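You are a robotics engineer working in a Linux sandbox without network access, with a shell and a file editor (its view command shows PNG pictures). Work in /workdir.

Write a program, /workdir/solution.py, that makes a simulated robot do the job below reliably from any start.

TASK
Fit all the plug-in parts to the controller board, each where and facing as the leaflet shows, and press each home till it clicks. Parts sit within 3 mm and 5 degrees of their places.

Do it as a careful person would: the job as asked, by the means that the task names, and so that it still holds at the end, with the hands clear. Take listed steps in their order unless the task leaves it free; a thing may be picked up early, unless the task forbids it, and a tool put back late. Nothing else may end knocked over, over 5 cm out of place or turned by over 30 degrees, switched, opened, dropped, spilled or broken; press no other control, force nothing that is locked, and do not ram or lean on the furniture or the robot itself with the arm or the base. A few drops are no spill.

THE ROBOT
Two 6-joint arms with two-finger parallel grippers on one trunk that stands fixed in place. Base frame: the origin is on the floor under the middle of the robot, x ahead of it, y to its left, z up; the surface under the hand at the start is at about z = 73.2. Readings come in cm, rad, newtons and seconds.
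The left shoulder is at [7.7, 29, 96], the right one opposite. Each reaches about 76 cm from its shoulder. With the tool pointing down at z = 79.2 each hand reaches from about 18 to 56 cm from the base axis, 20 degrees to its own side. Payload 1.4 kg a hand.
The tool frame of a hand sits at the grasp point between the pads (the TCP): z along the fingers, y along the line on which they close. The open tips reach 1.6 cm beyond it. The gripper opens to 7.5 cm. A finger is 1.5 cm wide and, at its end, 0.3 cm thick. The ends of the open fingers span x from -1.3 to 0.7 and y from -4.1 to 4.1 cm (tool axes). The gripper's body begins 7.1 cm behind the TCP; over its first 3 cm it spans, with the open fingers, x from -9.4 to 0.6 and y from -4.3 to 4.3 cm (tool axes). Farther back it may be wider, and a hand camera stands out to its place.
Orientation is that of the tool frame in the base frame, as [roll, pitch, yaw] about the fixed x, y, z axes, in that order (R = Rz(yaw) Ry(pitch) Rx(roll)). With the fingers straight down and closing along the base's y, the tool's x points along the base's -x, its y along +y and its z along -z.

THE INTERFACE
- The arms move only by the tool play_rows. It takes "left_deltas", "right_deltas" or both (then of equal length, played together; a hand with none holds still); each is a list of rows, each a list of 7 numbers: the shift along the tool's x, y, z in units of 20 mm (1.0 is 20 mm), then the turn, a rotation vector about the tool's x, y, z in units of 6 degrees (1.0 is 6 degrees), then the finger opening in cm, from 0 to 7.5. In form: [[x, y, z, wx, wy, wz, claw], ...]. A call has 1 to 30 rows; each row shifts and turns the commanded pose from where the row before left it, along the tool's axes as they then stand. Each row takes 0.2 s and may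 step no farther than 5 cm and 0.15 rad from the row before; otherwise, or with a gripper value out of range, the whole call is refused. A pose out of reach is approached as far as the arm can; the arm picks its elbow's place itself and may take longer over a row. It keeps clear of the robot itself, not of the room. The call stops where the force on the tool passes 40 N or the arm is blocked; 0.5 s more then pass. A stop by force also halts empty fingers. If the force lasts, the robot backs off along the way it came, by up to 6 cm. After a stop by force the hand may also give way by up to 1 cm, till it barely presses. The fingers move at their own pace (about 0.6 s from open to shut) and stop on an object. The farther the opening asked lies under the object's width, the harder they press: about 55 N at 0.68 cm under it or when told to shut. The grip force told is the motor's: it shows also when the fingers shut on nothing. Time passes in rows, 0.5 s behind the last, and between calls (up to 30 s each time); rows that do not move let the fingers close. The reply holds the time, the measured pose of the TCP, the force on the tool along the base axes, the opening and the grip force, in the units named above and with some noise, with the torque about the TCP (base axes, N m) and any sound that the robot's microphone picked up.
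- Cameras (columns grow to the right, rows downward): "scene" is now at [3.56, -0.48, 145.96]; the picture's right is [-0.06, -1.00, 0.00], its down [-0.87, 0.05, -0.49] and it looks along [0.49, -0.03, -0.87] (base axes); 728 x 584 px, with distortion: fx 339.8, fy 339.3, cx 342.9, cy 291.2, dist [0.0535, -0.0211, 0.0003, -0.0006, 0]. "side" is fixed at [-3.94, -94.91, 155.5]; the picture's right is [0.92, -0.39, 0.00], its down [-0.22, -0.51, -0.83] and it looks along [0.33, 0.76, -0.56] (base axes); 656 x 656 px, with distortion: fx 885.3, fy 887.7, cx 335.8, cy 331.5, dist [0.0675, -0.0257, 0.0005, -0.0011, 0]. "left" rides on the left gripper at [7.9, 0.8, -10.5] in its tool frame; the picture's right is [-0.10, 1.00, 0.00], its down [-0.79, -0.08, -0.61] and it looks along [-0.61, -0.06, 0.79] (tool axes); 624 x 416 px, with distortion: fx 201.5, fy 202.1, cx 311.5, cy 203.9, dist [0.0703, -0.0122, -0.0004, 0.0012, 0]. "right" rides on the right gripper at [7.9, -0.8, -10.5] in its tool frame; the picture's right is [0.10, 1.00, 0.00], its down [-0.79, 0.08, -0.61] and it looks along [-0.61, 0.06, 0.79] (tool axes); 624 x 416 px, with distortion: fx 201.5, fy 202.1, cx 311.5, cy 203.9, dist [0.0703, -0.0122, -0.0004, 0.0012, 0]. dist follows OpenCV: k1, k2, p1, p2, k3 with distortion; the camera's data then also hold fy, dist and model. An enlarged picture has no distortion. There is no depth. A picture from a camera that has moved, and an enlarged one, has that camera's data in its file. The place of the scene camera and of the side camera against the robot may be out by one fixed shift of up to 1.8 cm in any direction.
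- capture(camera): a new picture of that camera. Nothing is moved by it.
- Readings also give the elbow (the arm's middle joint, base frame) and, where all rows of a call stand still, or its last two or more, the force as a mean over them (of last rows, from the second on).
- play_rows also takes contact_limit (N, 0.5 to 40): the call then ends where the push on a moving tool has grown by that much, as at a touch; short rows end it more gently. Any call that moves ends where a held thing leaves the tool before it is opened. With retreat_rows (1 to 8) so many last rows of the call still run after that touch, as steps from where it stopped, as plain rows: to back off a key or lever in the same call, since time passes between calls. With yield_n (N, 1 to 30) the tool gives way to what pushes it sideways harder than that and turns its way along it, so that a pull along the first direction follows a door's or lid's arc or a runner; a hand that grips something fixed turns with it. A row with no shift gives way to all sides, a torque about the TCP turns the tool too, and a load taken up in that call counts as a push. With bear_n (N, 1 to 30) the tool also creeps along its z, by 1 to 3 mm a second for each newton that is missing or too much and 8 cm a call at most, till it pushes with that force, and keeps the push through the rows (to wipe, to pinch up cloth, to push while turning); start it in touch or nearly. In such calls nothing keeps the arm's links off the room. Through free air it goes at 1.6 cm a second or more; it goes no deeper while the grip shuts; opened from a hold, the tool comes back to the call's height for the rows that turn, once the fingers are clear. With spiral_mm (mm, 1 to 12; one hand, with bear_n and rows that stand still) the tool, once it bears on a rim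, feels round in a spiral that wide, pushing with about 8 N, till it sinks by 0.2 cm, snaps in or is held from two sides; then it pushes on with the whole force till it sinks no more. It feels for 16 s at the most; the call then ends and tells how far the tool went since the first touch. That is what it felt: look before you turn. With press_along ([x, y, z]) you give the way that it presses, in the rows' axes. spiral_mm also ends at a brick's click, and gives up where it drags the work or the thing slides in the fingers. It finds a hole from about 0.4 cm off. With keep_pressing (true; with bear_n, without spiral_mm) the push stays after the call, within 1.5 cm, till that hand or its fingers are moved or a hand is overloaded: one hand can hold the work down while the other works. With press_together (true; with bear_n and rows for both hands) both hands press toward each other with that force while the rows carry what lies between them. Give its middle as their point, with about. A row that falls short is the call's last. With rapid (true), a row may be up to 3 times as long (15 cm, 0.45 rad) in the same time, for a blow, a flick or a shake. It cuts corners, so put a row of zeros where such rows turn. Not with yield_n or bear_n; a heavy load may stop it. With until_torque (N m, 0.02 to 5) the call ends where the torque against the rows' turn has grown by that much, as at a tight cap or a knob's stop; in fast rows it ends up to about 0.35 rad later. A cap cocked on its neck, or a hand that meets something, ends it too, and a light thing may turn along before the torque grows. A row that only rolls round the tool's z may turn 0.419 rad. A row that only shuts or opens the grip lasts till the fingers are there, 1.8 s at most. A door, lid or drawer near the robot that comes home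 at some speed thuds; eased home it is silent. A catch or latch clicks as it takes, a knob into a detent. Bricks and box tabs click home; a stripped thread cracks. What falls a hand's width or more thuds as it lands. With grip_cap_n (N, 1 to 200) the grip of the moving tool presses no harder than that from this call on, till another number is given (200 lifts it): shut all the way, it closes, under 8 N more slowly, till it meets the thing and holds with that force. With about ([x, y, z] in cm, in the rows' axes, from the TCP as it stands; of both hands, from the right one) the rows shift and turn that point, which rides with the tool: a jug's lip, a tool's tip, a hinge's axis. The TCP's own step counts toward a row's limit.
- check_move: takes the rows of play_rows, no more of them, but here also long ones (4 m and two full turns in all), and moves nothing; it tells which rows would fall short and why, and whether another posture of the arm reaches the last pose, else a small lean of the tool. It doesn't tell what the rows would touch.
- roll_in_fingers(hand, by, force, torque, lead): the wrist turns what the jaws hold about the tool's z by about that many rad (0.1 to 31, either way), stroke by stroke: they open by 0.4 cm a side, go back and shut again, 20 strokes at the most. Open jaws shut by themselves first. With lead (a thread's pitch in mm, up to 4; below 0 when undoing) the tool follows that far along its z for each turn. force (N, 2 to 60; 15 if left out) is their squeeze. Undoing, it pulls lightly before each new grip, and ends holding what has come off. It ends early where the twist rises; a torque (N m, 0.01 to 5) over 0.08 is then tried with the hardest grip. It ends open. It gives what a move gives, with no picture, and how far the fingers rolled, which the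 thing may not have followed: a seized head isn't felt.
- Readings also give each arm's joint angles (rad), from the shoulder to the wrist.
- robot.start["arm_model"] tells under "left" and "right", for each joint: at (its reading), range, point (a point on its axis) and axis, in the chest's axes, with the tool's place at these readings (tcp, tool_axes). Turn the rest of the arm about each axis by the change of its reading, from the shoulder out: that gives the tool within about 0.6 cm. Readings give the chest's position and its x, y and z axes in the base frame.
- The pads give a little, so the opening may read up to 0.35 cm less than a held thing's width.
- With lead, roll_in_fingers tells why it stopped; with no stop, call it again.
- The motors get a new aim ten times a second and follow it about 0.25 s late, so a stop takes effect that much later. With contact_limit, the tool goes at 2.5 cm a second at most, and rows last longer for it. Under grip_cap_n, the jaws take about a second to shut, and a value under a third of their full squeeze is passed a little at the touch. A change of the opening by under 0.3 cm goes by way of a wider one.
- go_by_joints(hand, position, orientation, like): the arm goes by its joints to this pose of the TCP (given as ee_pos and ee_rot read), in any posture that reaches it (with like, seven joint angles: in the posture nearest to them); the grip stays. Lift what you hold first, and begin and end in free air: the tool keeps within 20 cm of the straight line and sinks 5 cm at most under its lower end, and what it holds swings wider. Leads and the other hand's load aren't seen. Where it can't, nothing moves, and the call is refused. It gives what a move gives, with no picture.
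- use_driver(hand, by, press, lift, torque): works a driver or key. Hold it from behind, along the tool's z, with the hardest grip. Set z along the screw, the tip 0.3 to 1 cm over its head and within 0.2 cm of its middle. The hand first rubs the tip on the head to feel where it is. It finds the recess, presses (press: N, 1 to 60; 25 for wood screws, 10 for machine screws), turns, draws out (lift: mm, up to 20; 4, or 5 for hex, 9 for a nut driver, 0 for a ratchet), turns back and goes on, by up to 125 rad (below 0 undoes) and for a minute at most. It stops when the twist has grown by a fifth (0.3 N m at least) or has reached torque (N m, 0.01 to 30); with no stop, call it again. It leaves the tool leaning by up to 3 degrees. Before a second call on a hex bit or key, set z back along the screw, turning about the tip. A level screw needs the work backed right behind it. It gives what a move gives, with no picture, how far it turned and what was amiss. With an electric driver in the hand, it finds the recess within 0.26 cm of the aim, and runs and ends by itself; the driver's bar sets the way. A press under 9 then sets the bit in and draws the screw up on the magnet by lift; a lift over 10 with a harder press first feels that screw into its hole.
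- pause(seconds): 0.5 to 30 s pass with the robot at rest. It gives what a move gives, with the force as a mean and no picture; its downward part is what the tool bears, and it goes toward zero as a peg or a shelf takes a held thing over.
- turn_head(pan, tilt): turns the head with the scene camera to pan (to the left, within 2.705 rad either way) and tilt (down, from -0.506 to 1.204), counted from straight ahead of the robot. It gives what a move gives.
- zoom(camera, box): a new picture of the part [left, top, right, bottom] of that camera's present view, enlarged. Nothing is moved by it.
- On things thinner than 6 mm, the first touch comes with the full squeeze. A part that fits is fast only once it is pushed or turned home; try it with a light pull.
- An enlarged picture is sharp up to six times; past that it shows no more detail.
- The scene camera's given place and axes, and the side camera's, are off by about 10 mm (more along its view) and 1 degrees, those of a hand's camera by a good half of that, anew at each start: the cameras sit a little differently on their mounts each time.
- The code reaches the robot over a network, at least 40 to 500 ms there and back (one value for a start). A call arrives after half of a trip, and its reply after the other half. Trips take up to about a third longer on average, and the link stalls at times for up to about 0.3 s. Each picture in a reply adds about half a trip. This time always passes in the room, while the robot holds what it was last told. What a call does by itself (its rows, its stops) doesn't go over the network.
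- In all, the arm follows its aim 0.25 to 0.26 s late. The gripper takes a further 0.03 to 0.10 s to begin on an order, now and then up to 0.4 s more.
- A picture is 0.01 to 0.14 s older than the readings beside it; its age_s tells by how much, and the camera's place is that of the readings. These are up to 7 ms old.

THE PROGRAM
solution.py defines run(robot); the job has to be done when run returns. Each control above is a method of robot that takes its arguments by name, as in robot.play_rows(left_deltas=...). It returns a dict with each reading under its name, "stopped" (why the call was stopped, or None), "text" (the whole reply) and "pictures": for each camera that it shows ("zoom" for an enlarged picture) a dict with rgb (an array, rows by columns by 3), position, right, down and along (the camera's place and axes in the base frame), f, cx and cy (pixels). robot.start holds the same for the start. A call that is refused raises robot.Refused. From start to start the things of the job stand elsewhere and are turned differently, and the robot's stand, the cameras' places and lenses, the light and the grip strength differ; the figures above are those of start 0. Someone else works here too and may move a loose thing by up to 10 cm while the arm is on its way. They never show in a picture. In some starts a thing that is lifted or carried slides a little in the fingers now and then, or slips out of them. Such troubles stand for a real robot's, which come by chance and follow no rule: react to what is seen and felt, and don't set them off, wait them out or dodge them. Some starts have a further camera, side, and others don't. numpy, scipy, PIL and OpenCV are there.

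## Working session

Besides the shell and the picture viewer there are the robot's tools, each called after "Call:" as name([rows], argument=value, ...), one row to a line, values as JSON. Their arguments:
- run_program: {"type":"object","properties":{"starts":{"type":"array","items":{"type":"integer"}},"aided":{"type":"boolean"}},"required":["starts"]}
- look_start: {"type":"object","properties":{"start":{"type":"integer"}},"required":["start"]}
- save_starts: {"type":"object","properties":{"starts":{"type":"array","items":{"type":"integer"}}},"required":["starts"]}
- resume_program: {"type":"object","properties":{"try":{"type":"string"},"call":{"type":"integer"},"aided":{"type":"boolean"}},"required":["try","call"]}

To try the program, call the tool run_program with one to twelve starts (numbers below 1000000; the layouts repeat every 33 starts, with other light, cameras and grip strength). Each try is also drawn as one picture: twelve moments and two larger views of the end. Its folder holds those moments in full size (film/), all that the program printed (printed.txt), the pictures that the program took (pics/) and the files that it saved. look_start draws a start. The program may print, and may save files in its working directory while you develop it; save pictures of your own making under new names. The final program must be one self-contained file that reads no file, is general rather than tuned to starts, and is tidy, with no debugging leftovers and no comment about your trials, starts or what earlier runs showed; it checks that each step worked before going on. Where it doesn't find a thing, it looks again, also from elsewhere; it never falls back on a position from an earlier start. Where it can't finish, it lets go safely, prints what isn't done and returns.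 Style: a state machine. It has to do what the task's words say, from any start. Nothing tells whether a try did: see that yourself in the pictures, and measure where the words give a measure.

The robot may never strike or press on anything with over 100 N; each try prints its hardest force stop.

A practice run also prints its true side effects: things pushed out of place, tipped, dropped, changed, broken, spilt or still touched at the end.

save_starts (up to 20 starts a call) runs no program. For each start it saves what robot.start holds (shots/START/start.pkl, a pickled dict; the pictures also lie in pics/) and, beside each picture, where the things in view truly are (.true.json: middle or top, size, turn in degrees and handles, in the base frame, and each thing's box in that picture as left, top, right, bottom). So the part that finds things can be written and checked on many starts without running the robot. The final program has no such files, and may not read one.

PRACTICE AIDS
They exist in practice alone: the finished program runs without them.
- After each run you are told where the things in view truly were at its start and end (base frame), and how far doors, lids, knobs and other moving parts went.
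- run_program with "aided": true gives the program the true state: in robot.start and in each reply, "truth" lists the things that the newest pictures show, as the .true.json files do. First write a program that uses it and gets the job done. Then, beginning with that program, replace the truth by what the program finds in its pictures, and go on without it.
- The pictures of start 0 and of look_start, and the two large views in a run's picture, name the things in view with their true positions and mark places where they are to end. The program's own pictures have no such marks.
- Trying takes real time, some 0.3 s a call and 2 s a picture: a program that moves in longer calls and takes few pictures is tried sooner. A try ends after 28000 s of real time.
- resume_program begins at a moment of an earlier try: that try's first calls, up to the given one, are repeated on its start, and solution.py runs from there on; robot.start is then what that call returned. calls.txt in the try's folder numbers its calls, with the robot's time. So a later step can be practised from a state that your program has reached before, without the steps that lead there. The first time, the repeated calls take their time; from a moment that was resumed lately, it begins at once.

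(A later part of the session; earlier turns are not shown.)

```bash
cd /workdir; cat src/job.py
```

```text
from moves import *

# ---------------------------------------------------------------- the job's states

class Job:
    """Each state does one step, checks it and gives the next state."""

    # The most tries at one step, twists at a stuck part, and setbacks without a fresh choice between them.
    TRIES, STROKES, SETBACKS = 24, 70, 4

    def __init__(self, robot):
        self.robot = robot
        self.arms = [Arm(robot, hand) for hand in SIDE]
        self.arms[0].partner, self.arms[1].partner = self.arms[::-1]
        self.loose = [Part(KINDS[name]) for _, name, _ in STEPS]
        self.fitted, self.given_up = {}, set()
        self.tries = [0] * len(STEPS)
        self.bench = self.calibration = self.board_model = self.head_view = self.first_view = None
        self.part = self.due = self.planner = self.plan = self.hold = self.seen = self.gains = self.q = self.way = None
        self.step = self.presses = self.setbacks = 0

    def run(self):
        """Go through the states. A step that is refused, or whose sums don't work out, is a setback like any other."""
        state = self.begin
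        while state is not None:
            try:
                state = state()
            except (Trouble, self.robot.Refused, ValueError, IndexError, cv2.error) as trouble:
                print("Setback:", trouble)
                self.setbacks += 1
                state = self.recover if self.setbacks < self.SETBACKS else self.finish if self.setbacks == self.SETBACKS else None
        for k, (name, kind, _) in enumerate(STEPS):
            if k not in self.fitted:
                print("Not done: the %s (%s)." % (kind, name))

    # ------------------------------------------------------------ helpers

    def others(self, part):
        return [p for p in self.loose + list(self.fitted.values()) if p is not part and p.T is not None]

    def seats(self, step):
        seat = self.bench.board.T @ pose(None, STEPS[step][2])
        return [seat, seat @ pose(rz(math.pi))][:1 + KINDS[STEPS[step][1]].reversible]

    def step_of(self, part):
        """The first open step for a part's kind."""
        return next(k for k, step in enumerate(STEPS) if step[1] == part.kind.name and k not in self.fitted)

    def planner_for(self, part, due, without=None):
        others = [p for p in self.others(part) if p is not without]
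        return Planner(self.arms, self.bench, part, others, self.seats(self.step_of(part)), due)

    def travel(self, arm, goal, **options):
        held = self.hold if self.hold is not None and self.hold.arm is arm else None
        relief = self.bench.relief.with_things(self.others(self.hold and self.hold.part))
        if held:
            options["load"] = held.load
        travel(arm, relief, self.bench.table, goal, pace=1.2 if held else 1.8, **options)

    def parked(self, arm):
        return np.abs(arm.joints - PARK).max() < 0.2

    def park(self, arm):
        if not self.parked(arm):
            self.travel(arm, forward(arm.hand, PARK), rest=0)
        if arm.adrift and self.parked(arm):
            arm.jump(PARK)

    def over_board(self, part, margin):
        P = apply(inv(self.bench.board.T) @ part.T, part.model.points(*part.model.edge_points(0.5)[:2]))
        return bool(np.all(np.abs(P[:, :2]) < BOARD.hi[0, :2] + margin, axis=1).any())

    def stuck(self, part):
        """Whether a part reaches both over and under the board."""
        heights = apply(part.T, part.model.corners)[:, 2] - self.bench.board.T[2, 3]
        return self.over_board(part, 0.1) and heights.min() < -0.5 and heights.max() > 0

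    def rested(self, part, T):
        """A pose as a hand sees it, brought to the height of what the part lies on."""
        corners = apply(T, part.model.corners)
        gap, height = (corners[:, 2] - self.bench.relief.at(corners)).min(), corners[:, 2].min() - self.bench.table
        if abs(gap) > 0.55:
            in_the_open = self.bench.relief.at(corners, 0.3).max() < self.bench.table + 0.1
            gap = height if in_the_open else min(height, 0)
        return shifted(T, -UP * gap)

    def check_hold(self):
        hold, model = self.hold, self.part.model
        if not hold.see(hold.arm.look(apply(hold.T, model.centre), zoom_for(model, 15))):
            raise Trouble("the %s isn't in the fingers as it should be" % self.part.kind.name)

    def survey(self):
        """Take the head camera's enlarged picture of the bench and find the board in it."""
        for pan, tilt in ((0.0, 1.05), (0.0, 0.95), (0.25, 1.1), (-0.25, 1.1)):
            self.robot.turn_head(pan=pan, tilt=tilt)
            lens, tiles = self.robot.start["pictures"]["scene"], []
            half = np.array(lens["rgb"].shape[1::-1]) / SURVEY_F / 2
            for middle in itertools.product((-0.6, -0.19, 0.22, 0.63), (-0.135, 0.2)):
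                frame = np.concatenate([middle - half, middle + half]) * lens["f"] + [lens["cx"], lens["cy"]] * 2
                tiles.append(Picture.of(self.robot.zoom(camera="scene", box=frame.round().astype(int).tolist())["pictures"]["zoom"]))
            picture = stitch(tiles)
            board = find_board(picture) if self.head_view is None else self.board_again(picture)
            if board.support > 0.4:
                if self.head_view is None:
                    self.gains = white_gains(picture, board.T)
                picture.balance(self.gains)
                self.head_view = picture, board.T
                return True
        return False

    def board_again(self, picture):
        earlier, C = self.head_view
        return find_near(self.board_model, picture, inv(picture.T) @ earlier.T @ C, 12, prior=information(0.01, 0.5), pixels=4.0)

    # ------------------------------------------------------------ getting ready

    def begin(self):
        for arm in self.arms:
            arm.jump(PARK)
        if not self.survey():
            print("The board is not to be seen.")
            return self.finish
        picture, C = self.first_view = self.head_view
        T = picture.T @ C
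        board = pose(rz(math.atan2(T[1, 0], T[0, 0])), (*T[:2, 3], TABLE_GUESS + BOARD_HEIGHT))
        self.bench, self.board_model = Bench(picture, board @ inv(C), board), BOARD
        self.calibration = Calibration(self.arms, board)
        return self.calibrate

    def calibrate(self):
        """Learn each arm's errors from four views of the board: clear ones, or else the best of those that glare or blur has dimmed."""
        def learn(picture, got):
            self.calibration.add(arm, picture, got)
            gains.append(white_gains(picture, got.T))
            arm.gains = np.median([g for g in gains if g is not None] or [1.0], axis=0)

        for arm in self.arms:
            gains, dim = [], []
            for k, view in enumerate(views_of(arm, self.bench.relief, self.bench.board.T[:3, 3], 27)):
                self.travel(arm, view, rest=2)
                picture = arm.look(None, 2.4)
                if k == 0:
                    arm.find_fingers([picture])
                    arm.add_fingers(picture)
                radius, turns = (30, (0,)) if len(gains) > 1 else (90, (0, -0.06, 0.06, -0.12, 0.12))
                got = find_near(BOARD, picture, inv(arm.camera()) @ self.calibration.board, radius, turns)
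                if got.support > 0.5:
                    learn(picture, got)
                elif got.support > 0.32:
                    dim.append((picture, got))
                if len(gains) == 4:
                    break
            for picture, got in sorted(dim, key=lambda d: -d[1].support)[:4 - len(gains)]:
                learn(picture, got)
            self.park(arm)
        self.calibration.fix_board()
        picture, C = self.head_view
        self.bench = Bench(picture, self.calibration.board @ inv(C), self.calibration.board)
        return self.find_parts

    def look_around(self):
        for arm in self.arms:
            self.park(arm)
        self.survey()
        return self.find_parts

    def find_parts(self):
        """Keep the loose parts that still lie where they were, and search for the others."""
        picture, C = self.head_view
        sweep = Sweep(picture, self.bench.board.T @ inv(C), self.bench, list(self.fitted.values()), 85.0)
        if self.head_view is not self.first_view:
            sweep.compare(self.first_view[0])
        for part in self.loose:
            if part.T is not None and not sweep.confirm(part):
                part.T = None
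        missing = [part for part in self.loose if part.T is None]
        sweep.find(missing)
        for part in missing:
            part.T = part.T if part.T is None else self.rested(part, part.T)
        return self.choose

    def search(self):
        """Look over the bench from close by for a part that the head's camera hasn't found."""
        self.tries[self.step] += 3
        part = next(p for p in self.loose if p.kind.name == STEPS[self.step][1])
        board, table = self.bench.board.T, self.bench.table
        places = [np.array([x, y, table]) for x, y in grid((26, board[1, 3] - 40), (63, board[1, 3] + 41), 18).reshape(-1, 2)]
        last = part.misses[-1][0] if part.misses else self.bench.foams[0].middle if self.bench.foams else board[:3, 3]
        known = [p for p in self.others(part) if p not in self.loose or p.kind.colour != part.kind.colour]
        while places:
            place = places.pop(int(np.argmin([np.linalg.norm(p - last) for p in places])))
            arm = self.arms[int(place[1] < 0)]
            for view in views_of(arm, self.bench.relief, place, 24)[:part.searches % 5 + 1][-1:]:
                self.park(arm.partner)
                self.travel(arm, view, claw=7.5, rest=2)
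                sweep = Sweep(arm.look(place, 2.4), arm.camera(), self.bench, known, 26.0)
                if not sweep.find([part]) and part.score > max(Sweep.SURE - 0.12 * part.searches, 0.8):
                    part.T = self.rested(part, part.T)
                    for other in self.others(part):
                        if other not in known and np.linalg.norm(other.middle - part.middle) < 1.5:
                            other.T = None
                    return self.choose
                part.T = None
        part.searches += 1
        return self.look_around

    # ------------------------------------------------------------ choosing

    def choose(self):
        """First clear the board of loose parts, then take the leaflet's next step."""
        open_steps = [k for k in range(len(STEPS)) if k not in self.fitted and k not in self.given_up]
        if not open_steps:
            return self.finish
        self.step, self.setbacks = open_steps[0], 0
        kind = STEPS[self.step][1]
        if self.tries[self.step] >= self.TRIES:
            self.given_up.add(self.step)
            return self.choose
        placed = [part for part in self.loose if part.T is not None]
        in_the_way = [part for part in placed if self.over_board(part, 0.5) and part.moves < 6]
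        if in_the_way:
            self.part, self.due = max(in_the_way, key=lambda p: p.middle[2] - 9 * self.stuck(p) - 3 * p.moves), False
            self.part.moves += 1
            return self.approach
        parts = [part for part in placed if part.kind.name == kind]
        if not parts:
            return self.search
        self.part, self.due = min(parts, key=lambda p: self.planner_for(p, True).pick_up().cost), True
        return self.approach

    def plan_pick(self, ready=None):
        """The plan for the chosen part, liking the arm that is ready; if there is none, one for the part in its way."""
        def bias(arm, grasps):
            tools, costs = self.part.T @ grasps.G, 0.0
            if self.stuck(self.part):
                off_centre = np.linalg.norm(apply(self.part.T, grasps.contact)[:, :2] - self.part.middle[:2], axis=1)
                costs = 8 * (1 + tools[:, 2, 2]) + 2 * off_centre + 2 * grasps.cost + 3 * (np.abs(arm.solve(tools)[:, 5]) > 1.6)
            views = tools[:, :3] @ np.append(CAMERA_PLACE - (0, 0, BACK_OFF), 1) - self.part.middle
            for eye in self.part.missed_from(self.part.middle):
                costs = costs + 5 * np.maximum(views @ unit(eye - self.part.middle) / np.linalg.norm(views, axis=1), 0) ** 12
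            return costs + 1.5 * (ready is not None) * ((arm is not ready) | ~alike(tools, back(arm.tool, -BACK_OFF)))

        self.planner = self.planner_for(self.part, self.due)
        plan = self.planner.pick_up(bias)
        if plan.cost < np.inf:
            return plan
        near = [p for p in self.others(self.part) if p in self.loose and p.moves < 6]
        for blocker in sorted(near, key=lambda p: np.linalg.norm(p.middle - self.part.middle) - p.model.radius):
            if self.planner_for(self.part, self.due, blocker).pick_up().cost < np.inf:
                planner = self.planner_for(blocker, False)
                plan = planner.pick_up()
                if plan.cost < np.inf:
                    self.part, self.due, self.planner = blocker, False, planner
                    blocker.moves += 1
                    return plan
        return self.planner.free_up()

    # ------------------------------------------------------------ picking up

    def approach(self):
        """Bring a hand before the part and look at it from there, till the grasp suits what is seen."""
        self.plan = self.plan_pick()
        for _ in range(4):
            if self.plan.cost == np.inf:
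                self.part.misses.append((self.part.middle, self.part.middle + UP))
                self.part.T = None
                raise Trouble("no way to pick up the " + self.part.kind.name)
            part, arm, grasp = self.part, self.plan.arm, self.plan.grasp
            self.park(arm.partner)
            self.travel(arm, back(part.T @ grasp.G[0], BACK_OFF), claw=min(grasp.width[0] + 2.0, 7.5), rest=2)
            blind = part.score > Sweep.SURE and self.over_board(part, 0.0) and self.planner.unseen(grasp)[0] > 0.6
            self.seen = self.locate_by_board(arm) if blind else locate(arm, part, self.bench, self.others(part))
            if self.seen is None:
                part.misses.append((part.middle, arm.camera()[:3, 3]))
                part.T = self.plan = None
                raise Trouble("the %s isn't where it was" % part.kind.name)
            height = apply(self.rested(part, self.seen), part.model.centre)[2]
            self.seen = at_height(arm.camera(), self.seen, part.model.centre, height, 0.5)
            drift = (apply(self.seen, part.model.centre) - part.middle) * (1, 1, 0)
            unmoved = np.linalg.norm(drift) < 1.0 and angle_between(self.seen, part.T) < 0.3
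            part.T = self.rested(part, shifted(self.seen, -drift * unmoved))
            self.plan = self.plan_pick(arm)
            if self.part is part and self.plan.arm is arm and alike(part.T @ self.plan.grasp.G, back(arm.tool, -BACK_OFF))[0]:
                return self.shove if self.plan.action == "shove" else self.straddle
< truncated lines 286-345 >
...mpt:
                self.come_down(shifted(self.seen @ grasp.G[0], 0.6 * UP), 0.3, arm.claw)
            land(arm, tips, self.seen @ grasp.G[0] @ tips, 1.0)
            drift = (apply(self.seen, centre) - part.middle) * (1, 1, 0)
            picture, V = arm.look(apply(self.seen, centre), zoom_for(part.model, 14)), inv(arm.camera())
            picture.blockers += [(thing.model, V @ shifted(thing.T, drift)) for thing in [self.bench.board] + self.others(part)]
            got = find_near(part.model, picture, V @ self.seen, 25, prior=information(0.03, 0.2))
            if got.support < 0.33:
                break
            seen, gap = arm.camera() @ got.T, lowest(arm.tool) - floor
            beside = abs((inv(seen @ grasp.G[0] @ tips) @ arm.tool @ tips)[1, 3]) < (arm.claw - grasp.width[0]) / 2
            if beside and gap > 0.7:
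                raise Trouble("the fingers don't get down beside the " + part.kind.name)
            self.seen = at_height(arm.camera(), seen, centre, part.middle[2] + gap * (beside or gap < 0.3))
            if beside and abs((inv(self.seen @ grasp.G[0] @ tips) @ arm.tool @ tips)[0, 3]) < tolerance:
                break
        arm.push(arm.joints, apply(arm.tool, tips[:3, 3]), -0.5 * UP, 0)
        return self.grasp

    def grasp(self):
        part, arm, grasp = self.part, self.plan.arm, self.plan.grasp
        part.origin = part.origin if part.handled else part.T
        arm.shut(LIGHT_GRIP if self.plan.action == "drop" and not self.over_board(part, 0.3) else part.kind.squeeze(grasp.width[0]))
        if not (arm.holds(grasp.width[0]) or self.plan.action == "drop" and arm.width > 0.05):
            raise Trouble("the fingers missed the " + part.kind.name)
        self.hold = Hold(arm, part, grasp, self.seen)
        return self.loosen if self.stuck(part) else self.lift

    def lift(self):
        hold, arm, board = self.hold, self.hold.arm, self.bench.board.T
        start = arm.tool
        if self.plan.action == "drop" and not hold.strokes and self.over_board(self.part, 0.3) and self.part.middle[2] < board[2, 3]:
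            beyond = apply(inv(board), self.part.middle)[:2]
            k = int(np.argmax(np.abs(beyond) - BOARD.hi[0, :2]))
            arm.reach(shifted(start, 1.2 * np.sign(beyond[k]) * board[:3, k] + 0.3 * UP), pace=0.4)
        arm.reach(shifted(arm.tool, 3.5 * UP), pace=0.6)
        if arm.tool[2, 3] > start[2, 3] + 1.2:
            return self.put_down if self.plan.action == "drop" else self.inspect
        if self.over_board(self.part, 0.5) and hold.strokes < self.STROKES:
            return self.loosen
        arm.push(arm.joints, hold.T[:3, 3], 0 * UP, 1)
        self.part.T, self.hold = hold.T, None
        raise Trouble("the %s doesn't come up" % self.part.kind.name)

    def loosen(self):
        """Walk a part that is stuck in the board out over its edge, twisting it to and fro under a push."""
        hold, arm, board = self.hold, self.hold.arm, self.bench.board.T
        size = np.linalg.norm(self.part.model.high[:2])
        way = WayOut(self.planner.relief, board, size)
        tool, contact = arm.tool, apply(inv(hold.G), hold.grasp.contact[0])
        start = here = apply(tool, contact)
        while hold.strokes < self.STROKES:
            q = arm.solve(shifted(turned(tool, UP * 0.33 * (-1) ** hold.strokes, start), (*(here - start)[:2], 0)))
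            heading = board[:3, :3] @ way.heading(apply(inv(board), here))
            beyond = (np.abs(apply(inv(board), here)[:2]) - BOARD.hi[0, :2]).max()
            arm.push(q, here, 7 * heading + 8 * UP if beyond > 0 else 12 * heading)
            hold.strokes += 1
            before, here = here, apply(arm.tool, contact)
            if arm.width < 0.6 * hold.width:
                self.part.T = self.hold = None
                raise Trouble("the fingers have slipped off the " + self.part.kind.name)
            if here[2] > start[2] + 0.7 or np.linalg.norm(here - before) > 1.8 or beyond > size + 0.3:
                break
        return self.lift

    def inspect(self):
        """See how the part lies in the fingers."""
        self.check_hold()
        return self.decide

    def decide(self):
        hold = self.hold
        self.plan = self.planner.carry_on(hold.arm, hold.present_grasp, hold.lay)
        if self.plan.cost == np.inf or self.tries[self.step] >= self.TRIES:
            raise Trouble("no way on with the " + self.part.kind.name)
        return {"fit": self.align, "put": self.put_down, "pass": self.meet}[self.plan.action]

    # ------------------------------------------------------------ putting down and passing on

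    def put_down(self):
        hold, arm = self.hold, self.hold.arm
        tool = self.plan.T @ hold.G
        self.travel(arm, shifted(tool, 2 * UP))
        if arm.width < 0.25 * hold.width:
            raise Trouble("the %s has slipped" % self.part.kind.name)
        arm.reach(shifted(tool, -0.3 * UP), pace=0.35)
        self.part.T = self.rested(self.part, hold.T)
        self.let_go(arm, self.opening())
        self.tries[self.step] += 0.5 * self.due
        return self.choose

    def opening(self):
        """How far the fingers may open with the held part where it is planned to go."""
        return opening_for(self.planner.relief, self.part.model, self.plan.T, self.hold.G, self.hold.width + 0.1)

    def let_go(self, arm, claw, way=None):
        way = -arm.tool[:3, 2] if way is None else way
        arm.play([arm.aim] * 4, np.linspace(arm.width + 0.35, claw, 4))
        self.hold = None
        arm.reach(shifted(arm.tool, 1.5 * way), pace=0.4, rest=0)
        arm.reach(shifted(arm.tool, (BACK_OFF - 1.5) * way))

    def meet(self):
        """Hold the part out and bring the other hand before it."""
        hold, giver, taker, taken = self.hold, self.plan.arm, self.plan.taker, self.plan.taken
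        self.part.passes.append((self.plan.grasp.family[0], taken.family[0]))
        self.tries[self.step] += 0.3
        self.travel(giver, self.plan.T @ hold.G)
        self.check_hold()
        self.seen = hold.T
        if not taker.allows([taker.solve(back(self.seen @ taken.G[0], distance)) for distance in (10, BACK_OFF, 2, -0.6)]):
            return self.meet_otherwise
        self.travel(taker, back(self.seen @ taken.G[0], BACK_OFF), claw=min(taken.width[0] + TAKER_SPARE, 7.5), rest=2)
        return self.take

    def meet_otherwise(self):
        self.park(self.plan.taker)
        return self.decide

    def take(self):
        """Close in on the part by sight and grip it. Its distance is seen least well, so a further try varies that."""
        hold, taker, taken, model = self.hold, self.plan.taker, self.plan.taken, self.part.model
        depth, claw = TIP - apply(inv(taken.G[0]), taken.contact[0])[2], taker.claw
        for farther in (0.08, 0.4, -0.25):
            for reach, distance in ((1.2, 2 * depth + 0.7), (0.4, 0.0)):
                picture = taker.look(apply(self.seen, model.centre), zoom_for(model, 17))
                got = passed_in(picture, inv(taker.camera()) @ self.seen, hold, reach)
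                if got.support < 0.33:
                    break
                self.seen = taker.camera() @ shifted(got.T, farther * unit(apply(got.T, model.centre)))
                taker.reach(back(self.seen @ taken.G[0], distance), 0.15, pace=0.5)
            miss = apply(taker.tool, (0, 0, TIP)) - apply(self.seen @ taken.G[0], (0, 0, TIP))
            self.way = way_apart(hold.arm, taker)
            if got.support >= 0.33 and np.linalg.norm(miss) < 0.45 and self.way is not None:
                taker.shut(self.part.kind.squeeze(taken.width[0]))
                if taker.holds(taken.width[0], 0.15):
                    return self.hand_over
                taker.grip(claw)
            taker.reach(back(self.seen @ taken.G[0], 3.0), pace=0.6)
            self.check_hold()
            if self.way is None:
                break
        return self.meet_otherwise

    def hand_over(self):
        hold, giver = self.hold, self.plan.arm
        passed = Hold(self.plan.taker, self.part, self.plan.taken, self.seen)
        passed.lay = hold.lay
        self.let_go(giver, hold.width + GIVER_SPARE + 0.1, self.way)
        self.hold = passed
        self.park(giver)
        if not self.parked(giver):
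            raise Trouble("the hands don't get apart")
        return self.inspect

    # ------------------------------------------------------------ fitting

    def sight(self, reach):
        """Look at the held part and the board together, and note the pose of the part's seat as this arm sees it."""
        hold, arm, model = self.hold, self.hold.arm, self.part.model
        picture = arm.look((apply(hold.T, model.centre) + 2 * self.plan.T[:3, 3]) / 3, zoom_for(model, 16))
        if not hold.see(picture):
            raise Trouble("the %s has slipped" % self.part.kind.name)
        C = inv(arm.camera()) @ self.seen @ inv(self.plan.T) @ self.bench.board.T
        got = board_in(self.board_model, picture, C, apply(inv(self.bench.board.T), self.plan.T[:3, 3]), reach)
        if got.support < 0.3:
            raise Trouble("the board is hidden")
        self.seen = arm.camera() @ got.T @ inv(self.bench.board.T) @ self.plan.T

    def align(self):
        hold, arm, kind = self.hold, self.hold.arm, self.part.kind
        self.seen, self.presses = self.plan.T, 0
        if kind.squeeze(hold.width) < FULL_GRIP:
            arm.shut(FULL_GRIP)
        above = self.seen @ pose(None, UP * (kind.depth + 1.8))
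        for _ in range(2):
            self.travel(arm, above @ hold.G, rest=2)
            if np.linalg.norm((hold.T - above)[:3, 3]) < 1.7:
                self.sight(0.8)
                return self.set_on
            if arm.reply["stopped"]:
                break
        raise Trouble("the hand doesn't get over the socket")

    def set_on(self):
        """Set the pins lightly on the socket, leaning against the misses so far, till the picture shows them in its mouth."""
        hold, arm, kind, drift = self.hold, self.hold.arm, self.part.kind, np.zeros(3)
        for _ in range(10):
            if angle_between(hold.G, self.plan.grasp.G[0]) > 0.2:
                self.tries[self.step] += 1
                return self.decide
            rim, arm.sounds = self.seen @ pose(None, UP * kind.depth), ""
            arm.reach(shifted(rim, 0.5 * UP - drift) @ hold.G, 0.35, pace=0.5)
            self.q = land(arm, inv(hold.G), shifted(rim, -drift), np.linalg.norm(kind.feet, axis=1).max())
            self.sight(0.4)
            rim = self.seen @ pose(None, UP * kind.depth)
            miss = (hold.T - rim)[:3, 3]
            if hold.touches(rim) > 0.35 or "snap" in arm.sounds:
                return self.press
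            drift = 0.8 * drift + 0.35 * np.clip(miss, -0.25, 0.25) * (1, 1, 0) * (abs(miss[2]) < 0.2)
            arm.reach(shifted(arm.tool, 1.0 * UP), pace=0.6, rest=0)
        raise Trouble("the %s doesn't find its socket" % kind.name)

    def press(self):
        """Press harder and harder till it clicks; the hardest only on a part that goes in."""
        hold, arm = self.hold, self.hold.arm
        start = arm.tool[2, 3]
        for force in (14, 19, 24, 29, 34, 38):
            overloaded = arm.reply["stopped"] and "blocked" not in arm.reply["stopped"]
            if "snap" in arm.sounds or overloaded or force > 25 + 2 * self.tries[self.step] and arm.tool[2, 3] > start - 0.25:
                break
            arm.push(self.q, hold.T[:3, 3], -force * UP)
        if "snap" in arm.sounds and not arm.reply["stopped"]:
            arm.push(self.q, hold.T[:3, 3], -19 * UP)
        arm.push(arm.joints, hold.T[:3, 3], -1 * UP, 1)
        if "snap" in arm.sounds:
            self.let_go(arm, self.opening())
            return self.verify
        hold.weigh(1 - 0.9 * hold.centred)
        self.tries[self.step] += 0.5
        self.presses += 1
        if self.presses > 2:
            raise Trouble("the %s doesn't click" % self.part.kind.name)
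        arm.reach(shifted(arm.tool, 1.5 * UP), pace=0.6)
        self.sight(0.4)
        return self.set_on

    def verify(self):
        """See that the part stays home, facing as it should, with the fingers off it."""
        part, arm, seat = self.part, self.plan.arm, inv(self.bench.board.T) @ self.plan.T
        picture = arm.look(self.seen[:3, 3], zoom_for(part.model, 19))
        C, fingers = inv(arm.camera()) @ self.seen, picture.blockers
        picture.blockers = fingers + [(part.model, C)]
        board = board_in(self.board_model, picture, C @ inv(seat), seat[:3, 3], 0.4).T
        picture.blockers = fingers + [(self.board_model, board)]
        got = find_near(part.model, picture, board @ seat, 8, prior=information(0.03, 0.15))
        got = turned_round(part.kind, picture, got.T) or got
        off = inv(board @ seat) @ got.T
        part.T = self.plan.T @ off
        if got.support < 0.33 or np.linalg.norm(apply(off, part.kind.feet) - part.kind.feet, axis=1).max() > 0.42:
            raise Trouble("the %s isn't home" % part.kind.name)
        part.T = self.plan.T
        self.loose.remove(part)
        self.fitted[self.step] = part
        self.board_model = board_with([STEPS[k] for k in self.fitted])
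        print("Fitted the %s (%s)." % (part.kind.name, STEPS[self.step][0]))
        return self.choose

    # ------------------------------------------------------------ trouble, and the end

    def recover(self):
        """Set down what is held, get the hands clear and look afresh."""
        if self.bench is None:
            return self.begin
        self.tries[self.step] += 1
        if self.plan is not None and self.plan.arm is not None:
            self.part.failed_grasps.append((self.plan.arm, self.plan.grasp.family[0]))
        if self.hold is not None and self.hold.arm.width < 0.05:
            self.hold = self.part.T = None
        for arm in self.arms:
            if not self.parked(arm) and (self.hold is None or self.hold.arm is not arm):
                arm.grip(min(max(arm.claw, arm.width + 0.7), 7.5))
                arm.reach(back(arm.tool, 3.5), pace=0.6)
                self.park(arm)
        if self.hold is not None:
            hold, arm = self.hold, self.hold.arm
            arm.reach(shifted(arm.tool, 2.5 * UP))
            self.plan = self.planner.set_down(arm, hold.present_grasp)
            if self.plan.cost < np.inf:
                self.put_down()
            else:
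                self.let_go(arm, min(hold.width + 1.5, 7.5))
            self.part.T = None
        self.plan = None
        return self.look_around

    def finish(self):
        """End with the hands empty and clear."""
        if self.hold is not None:
            self.let_go(self.hold.arm, min(self.hold.width + 1.5, 7.5))
        if self.bench is not None:
            for arm in self.arms:
                self.park(arm)


def run(robot):
    Job(robot).run()
```

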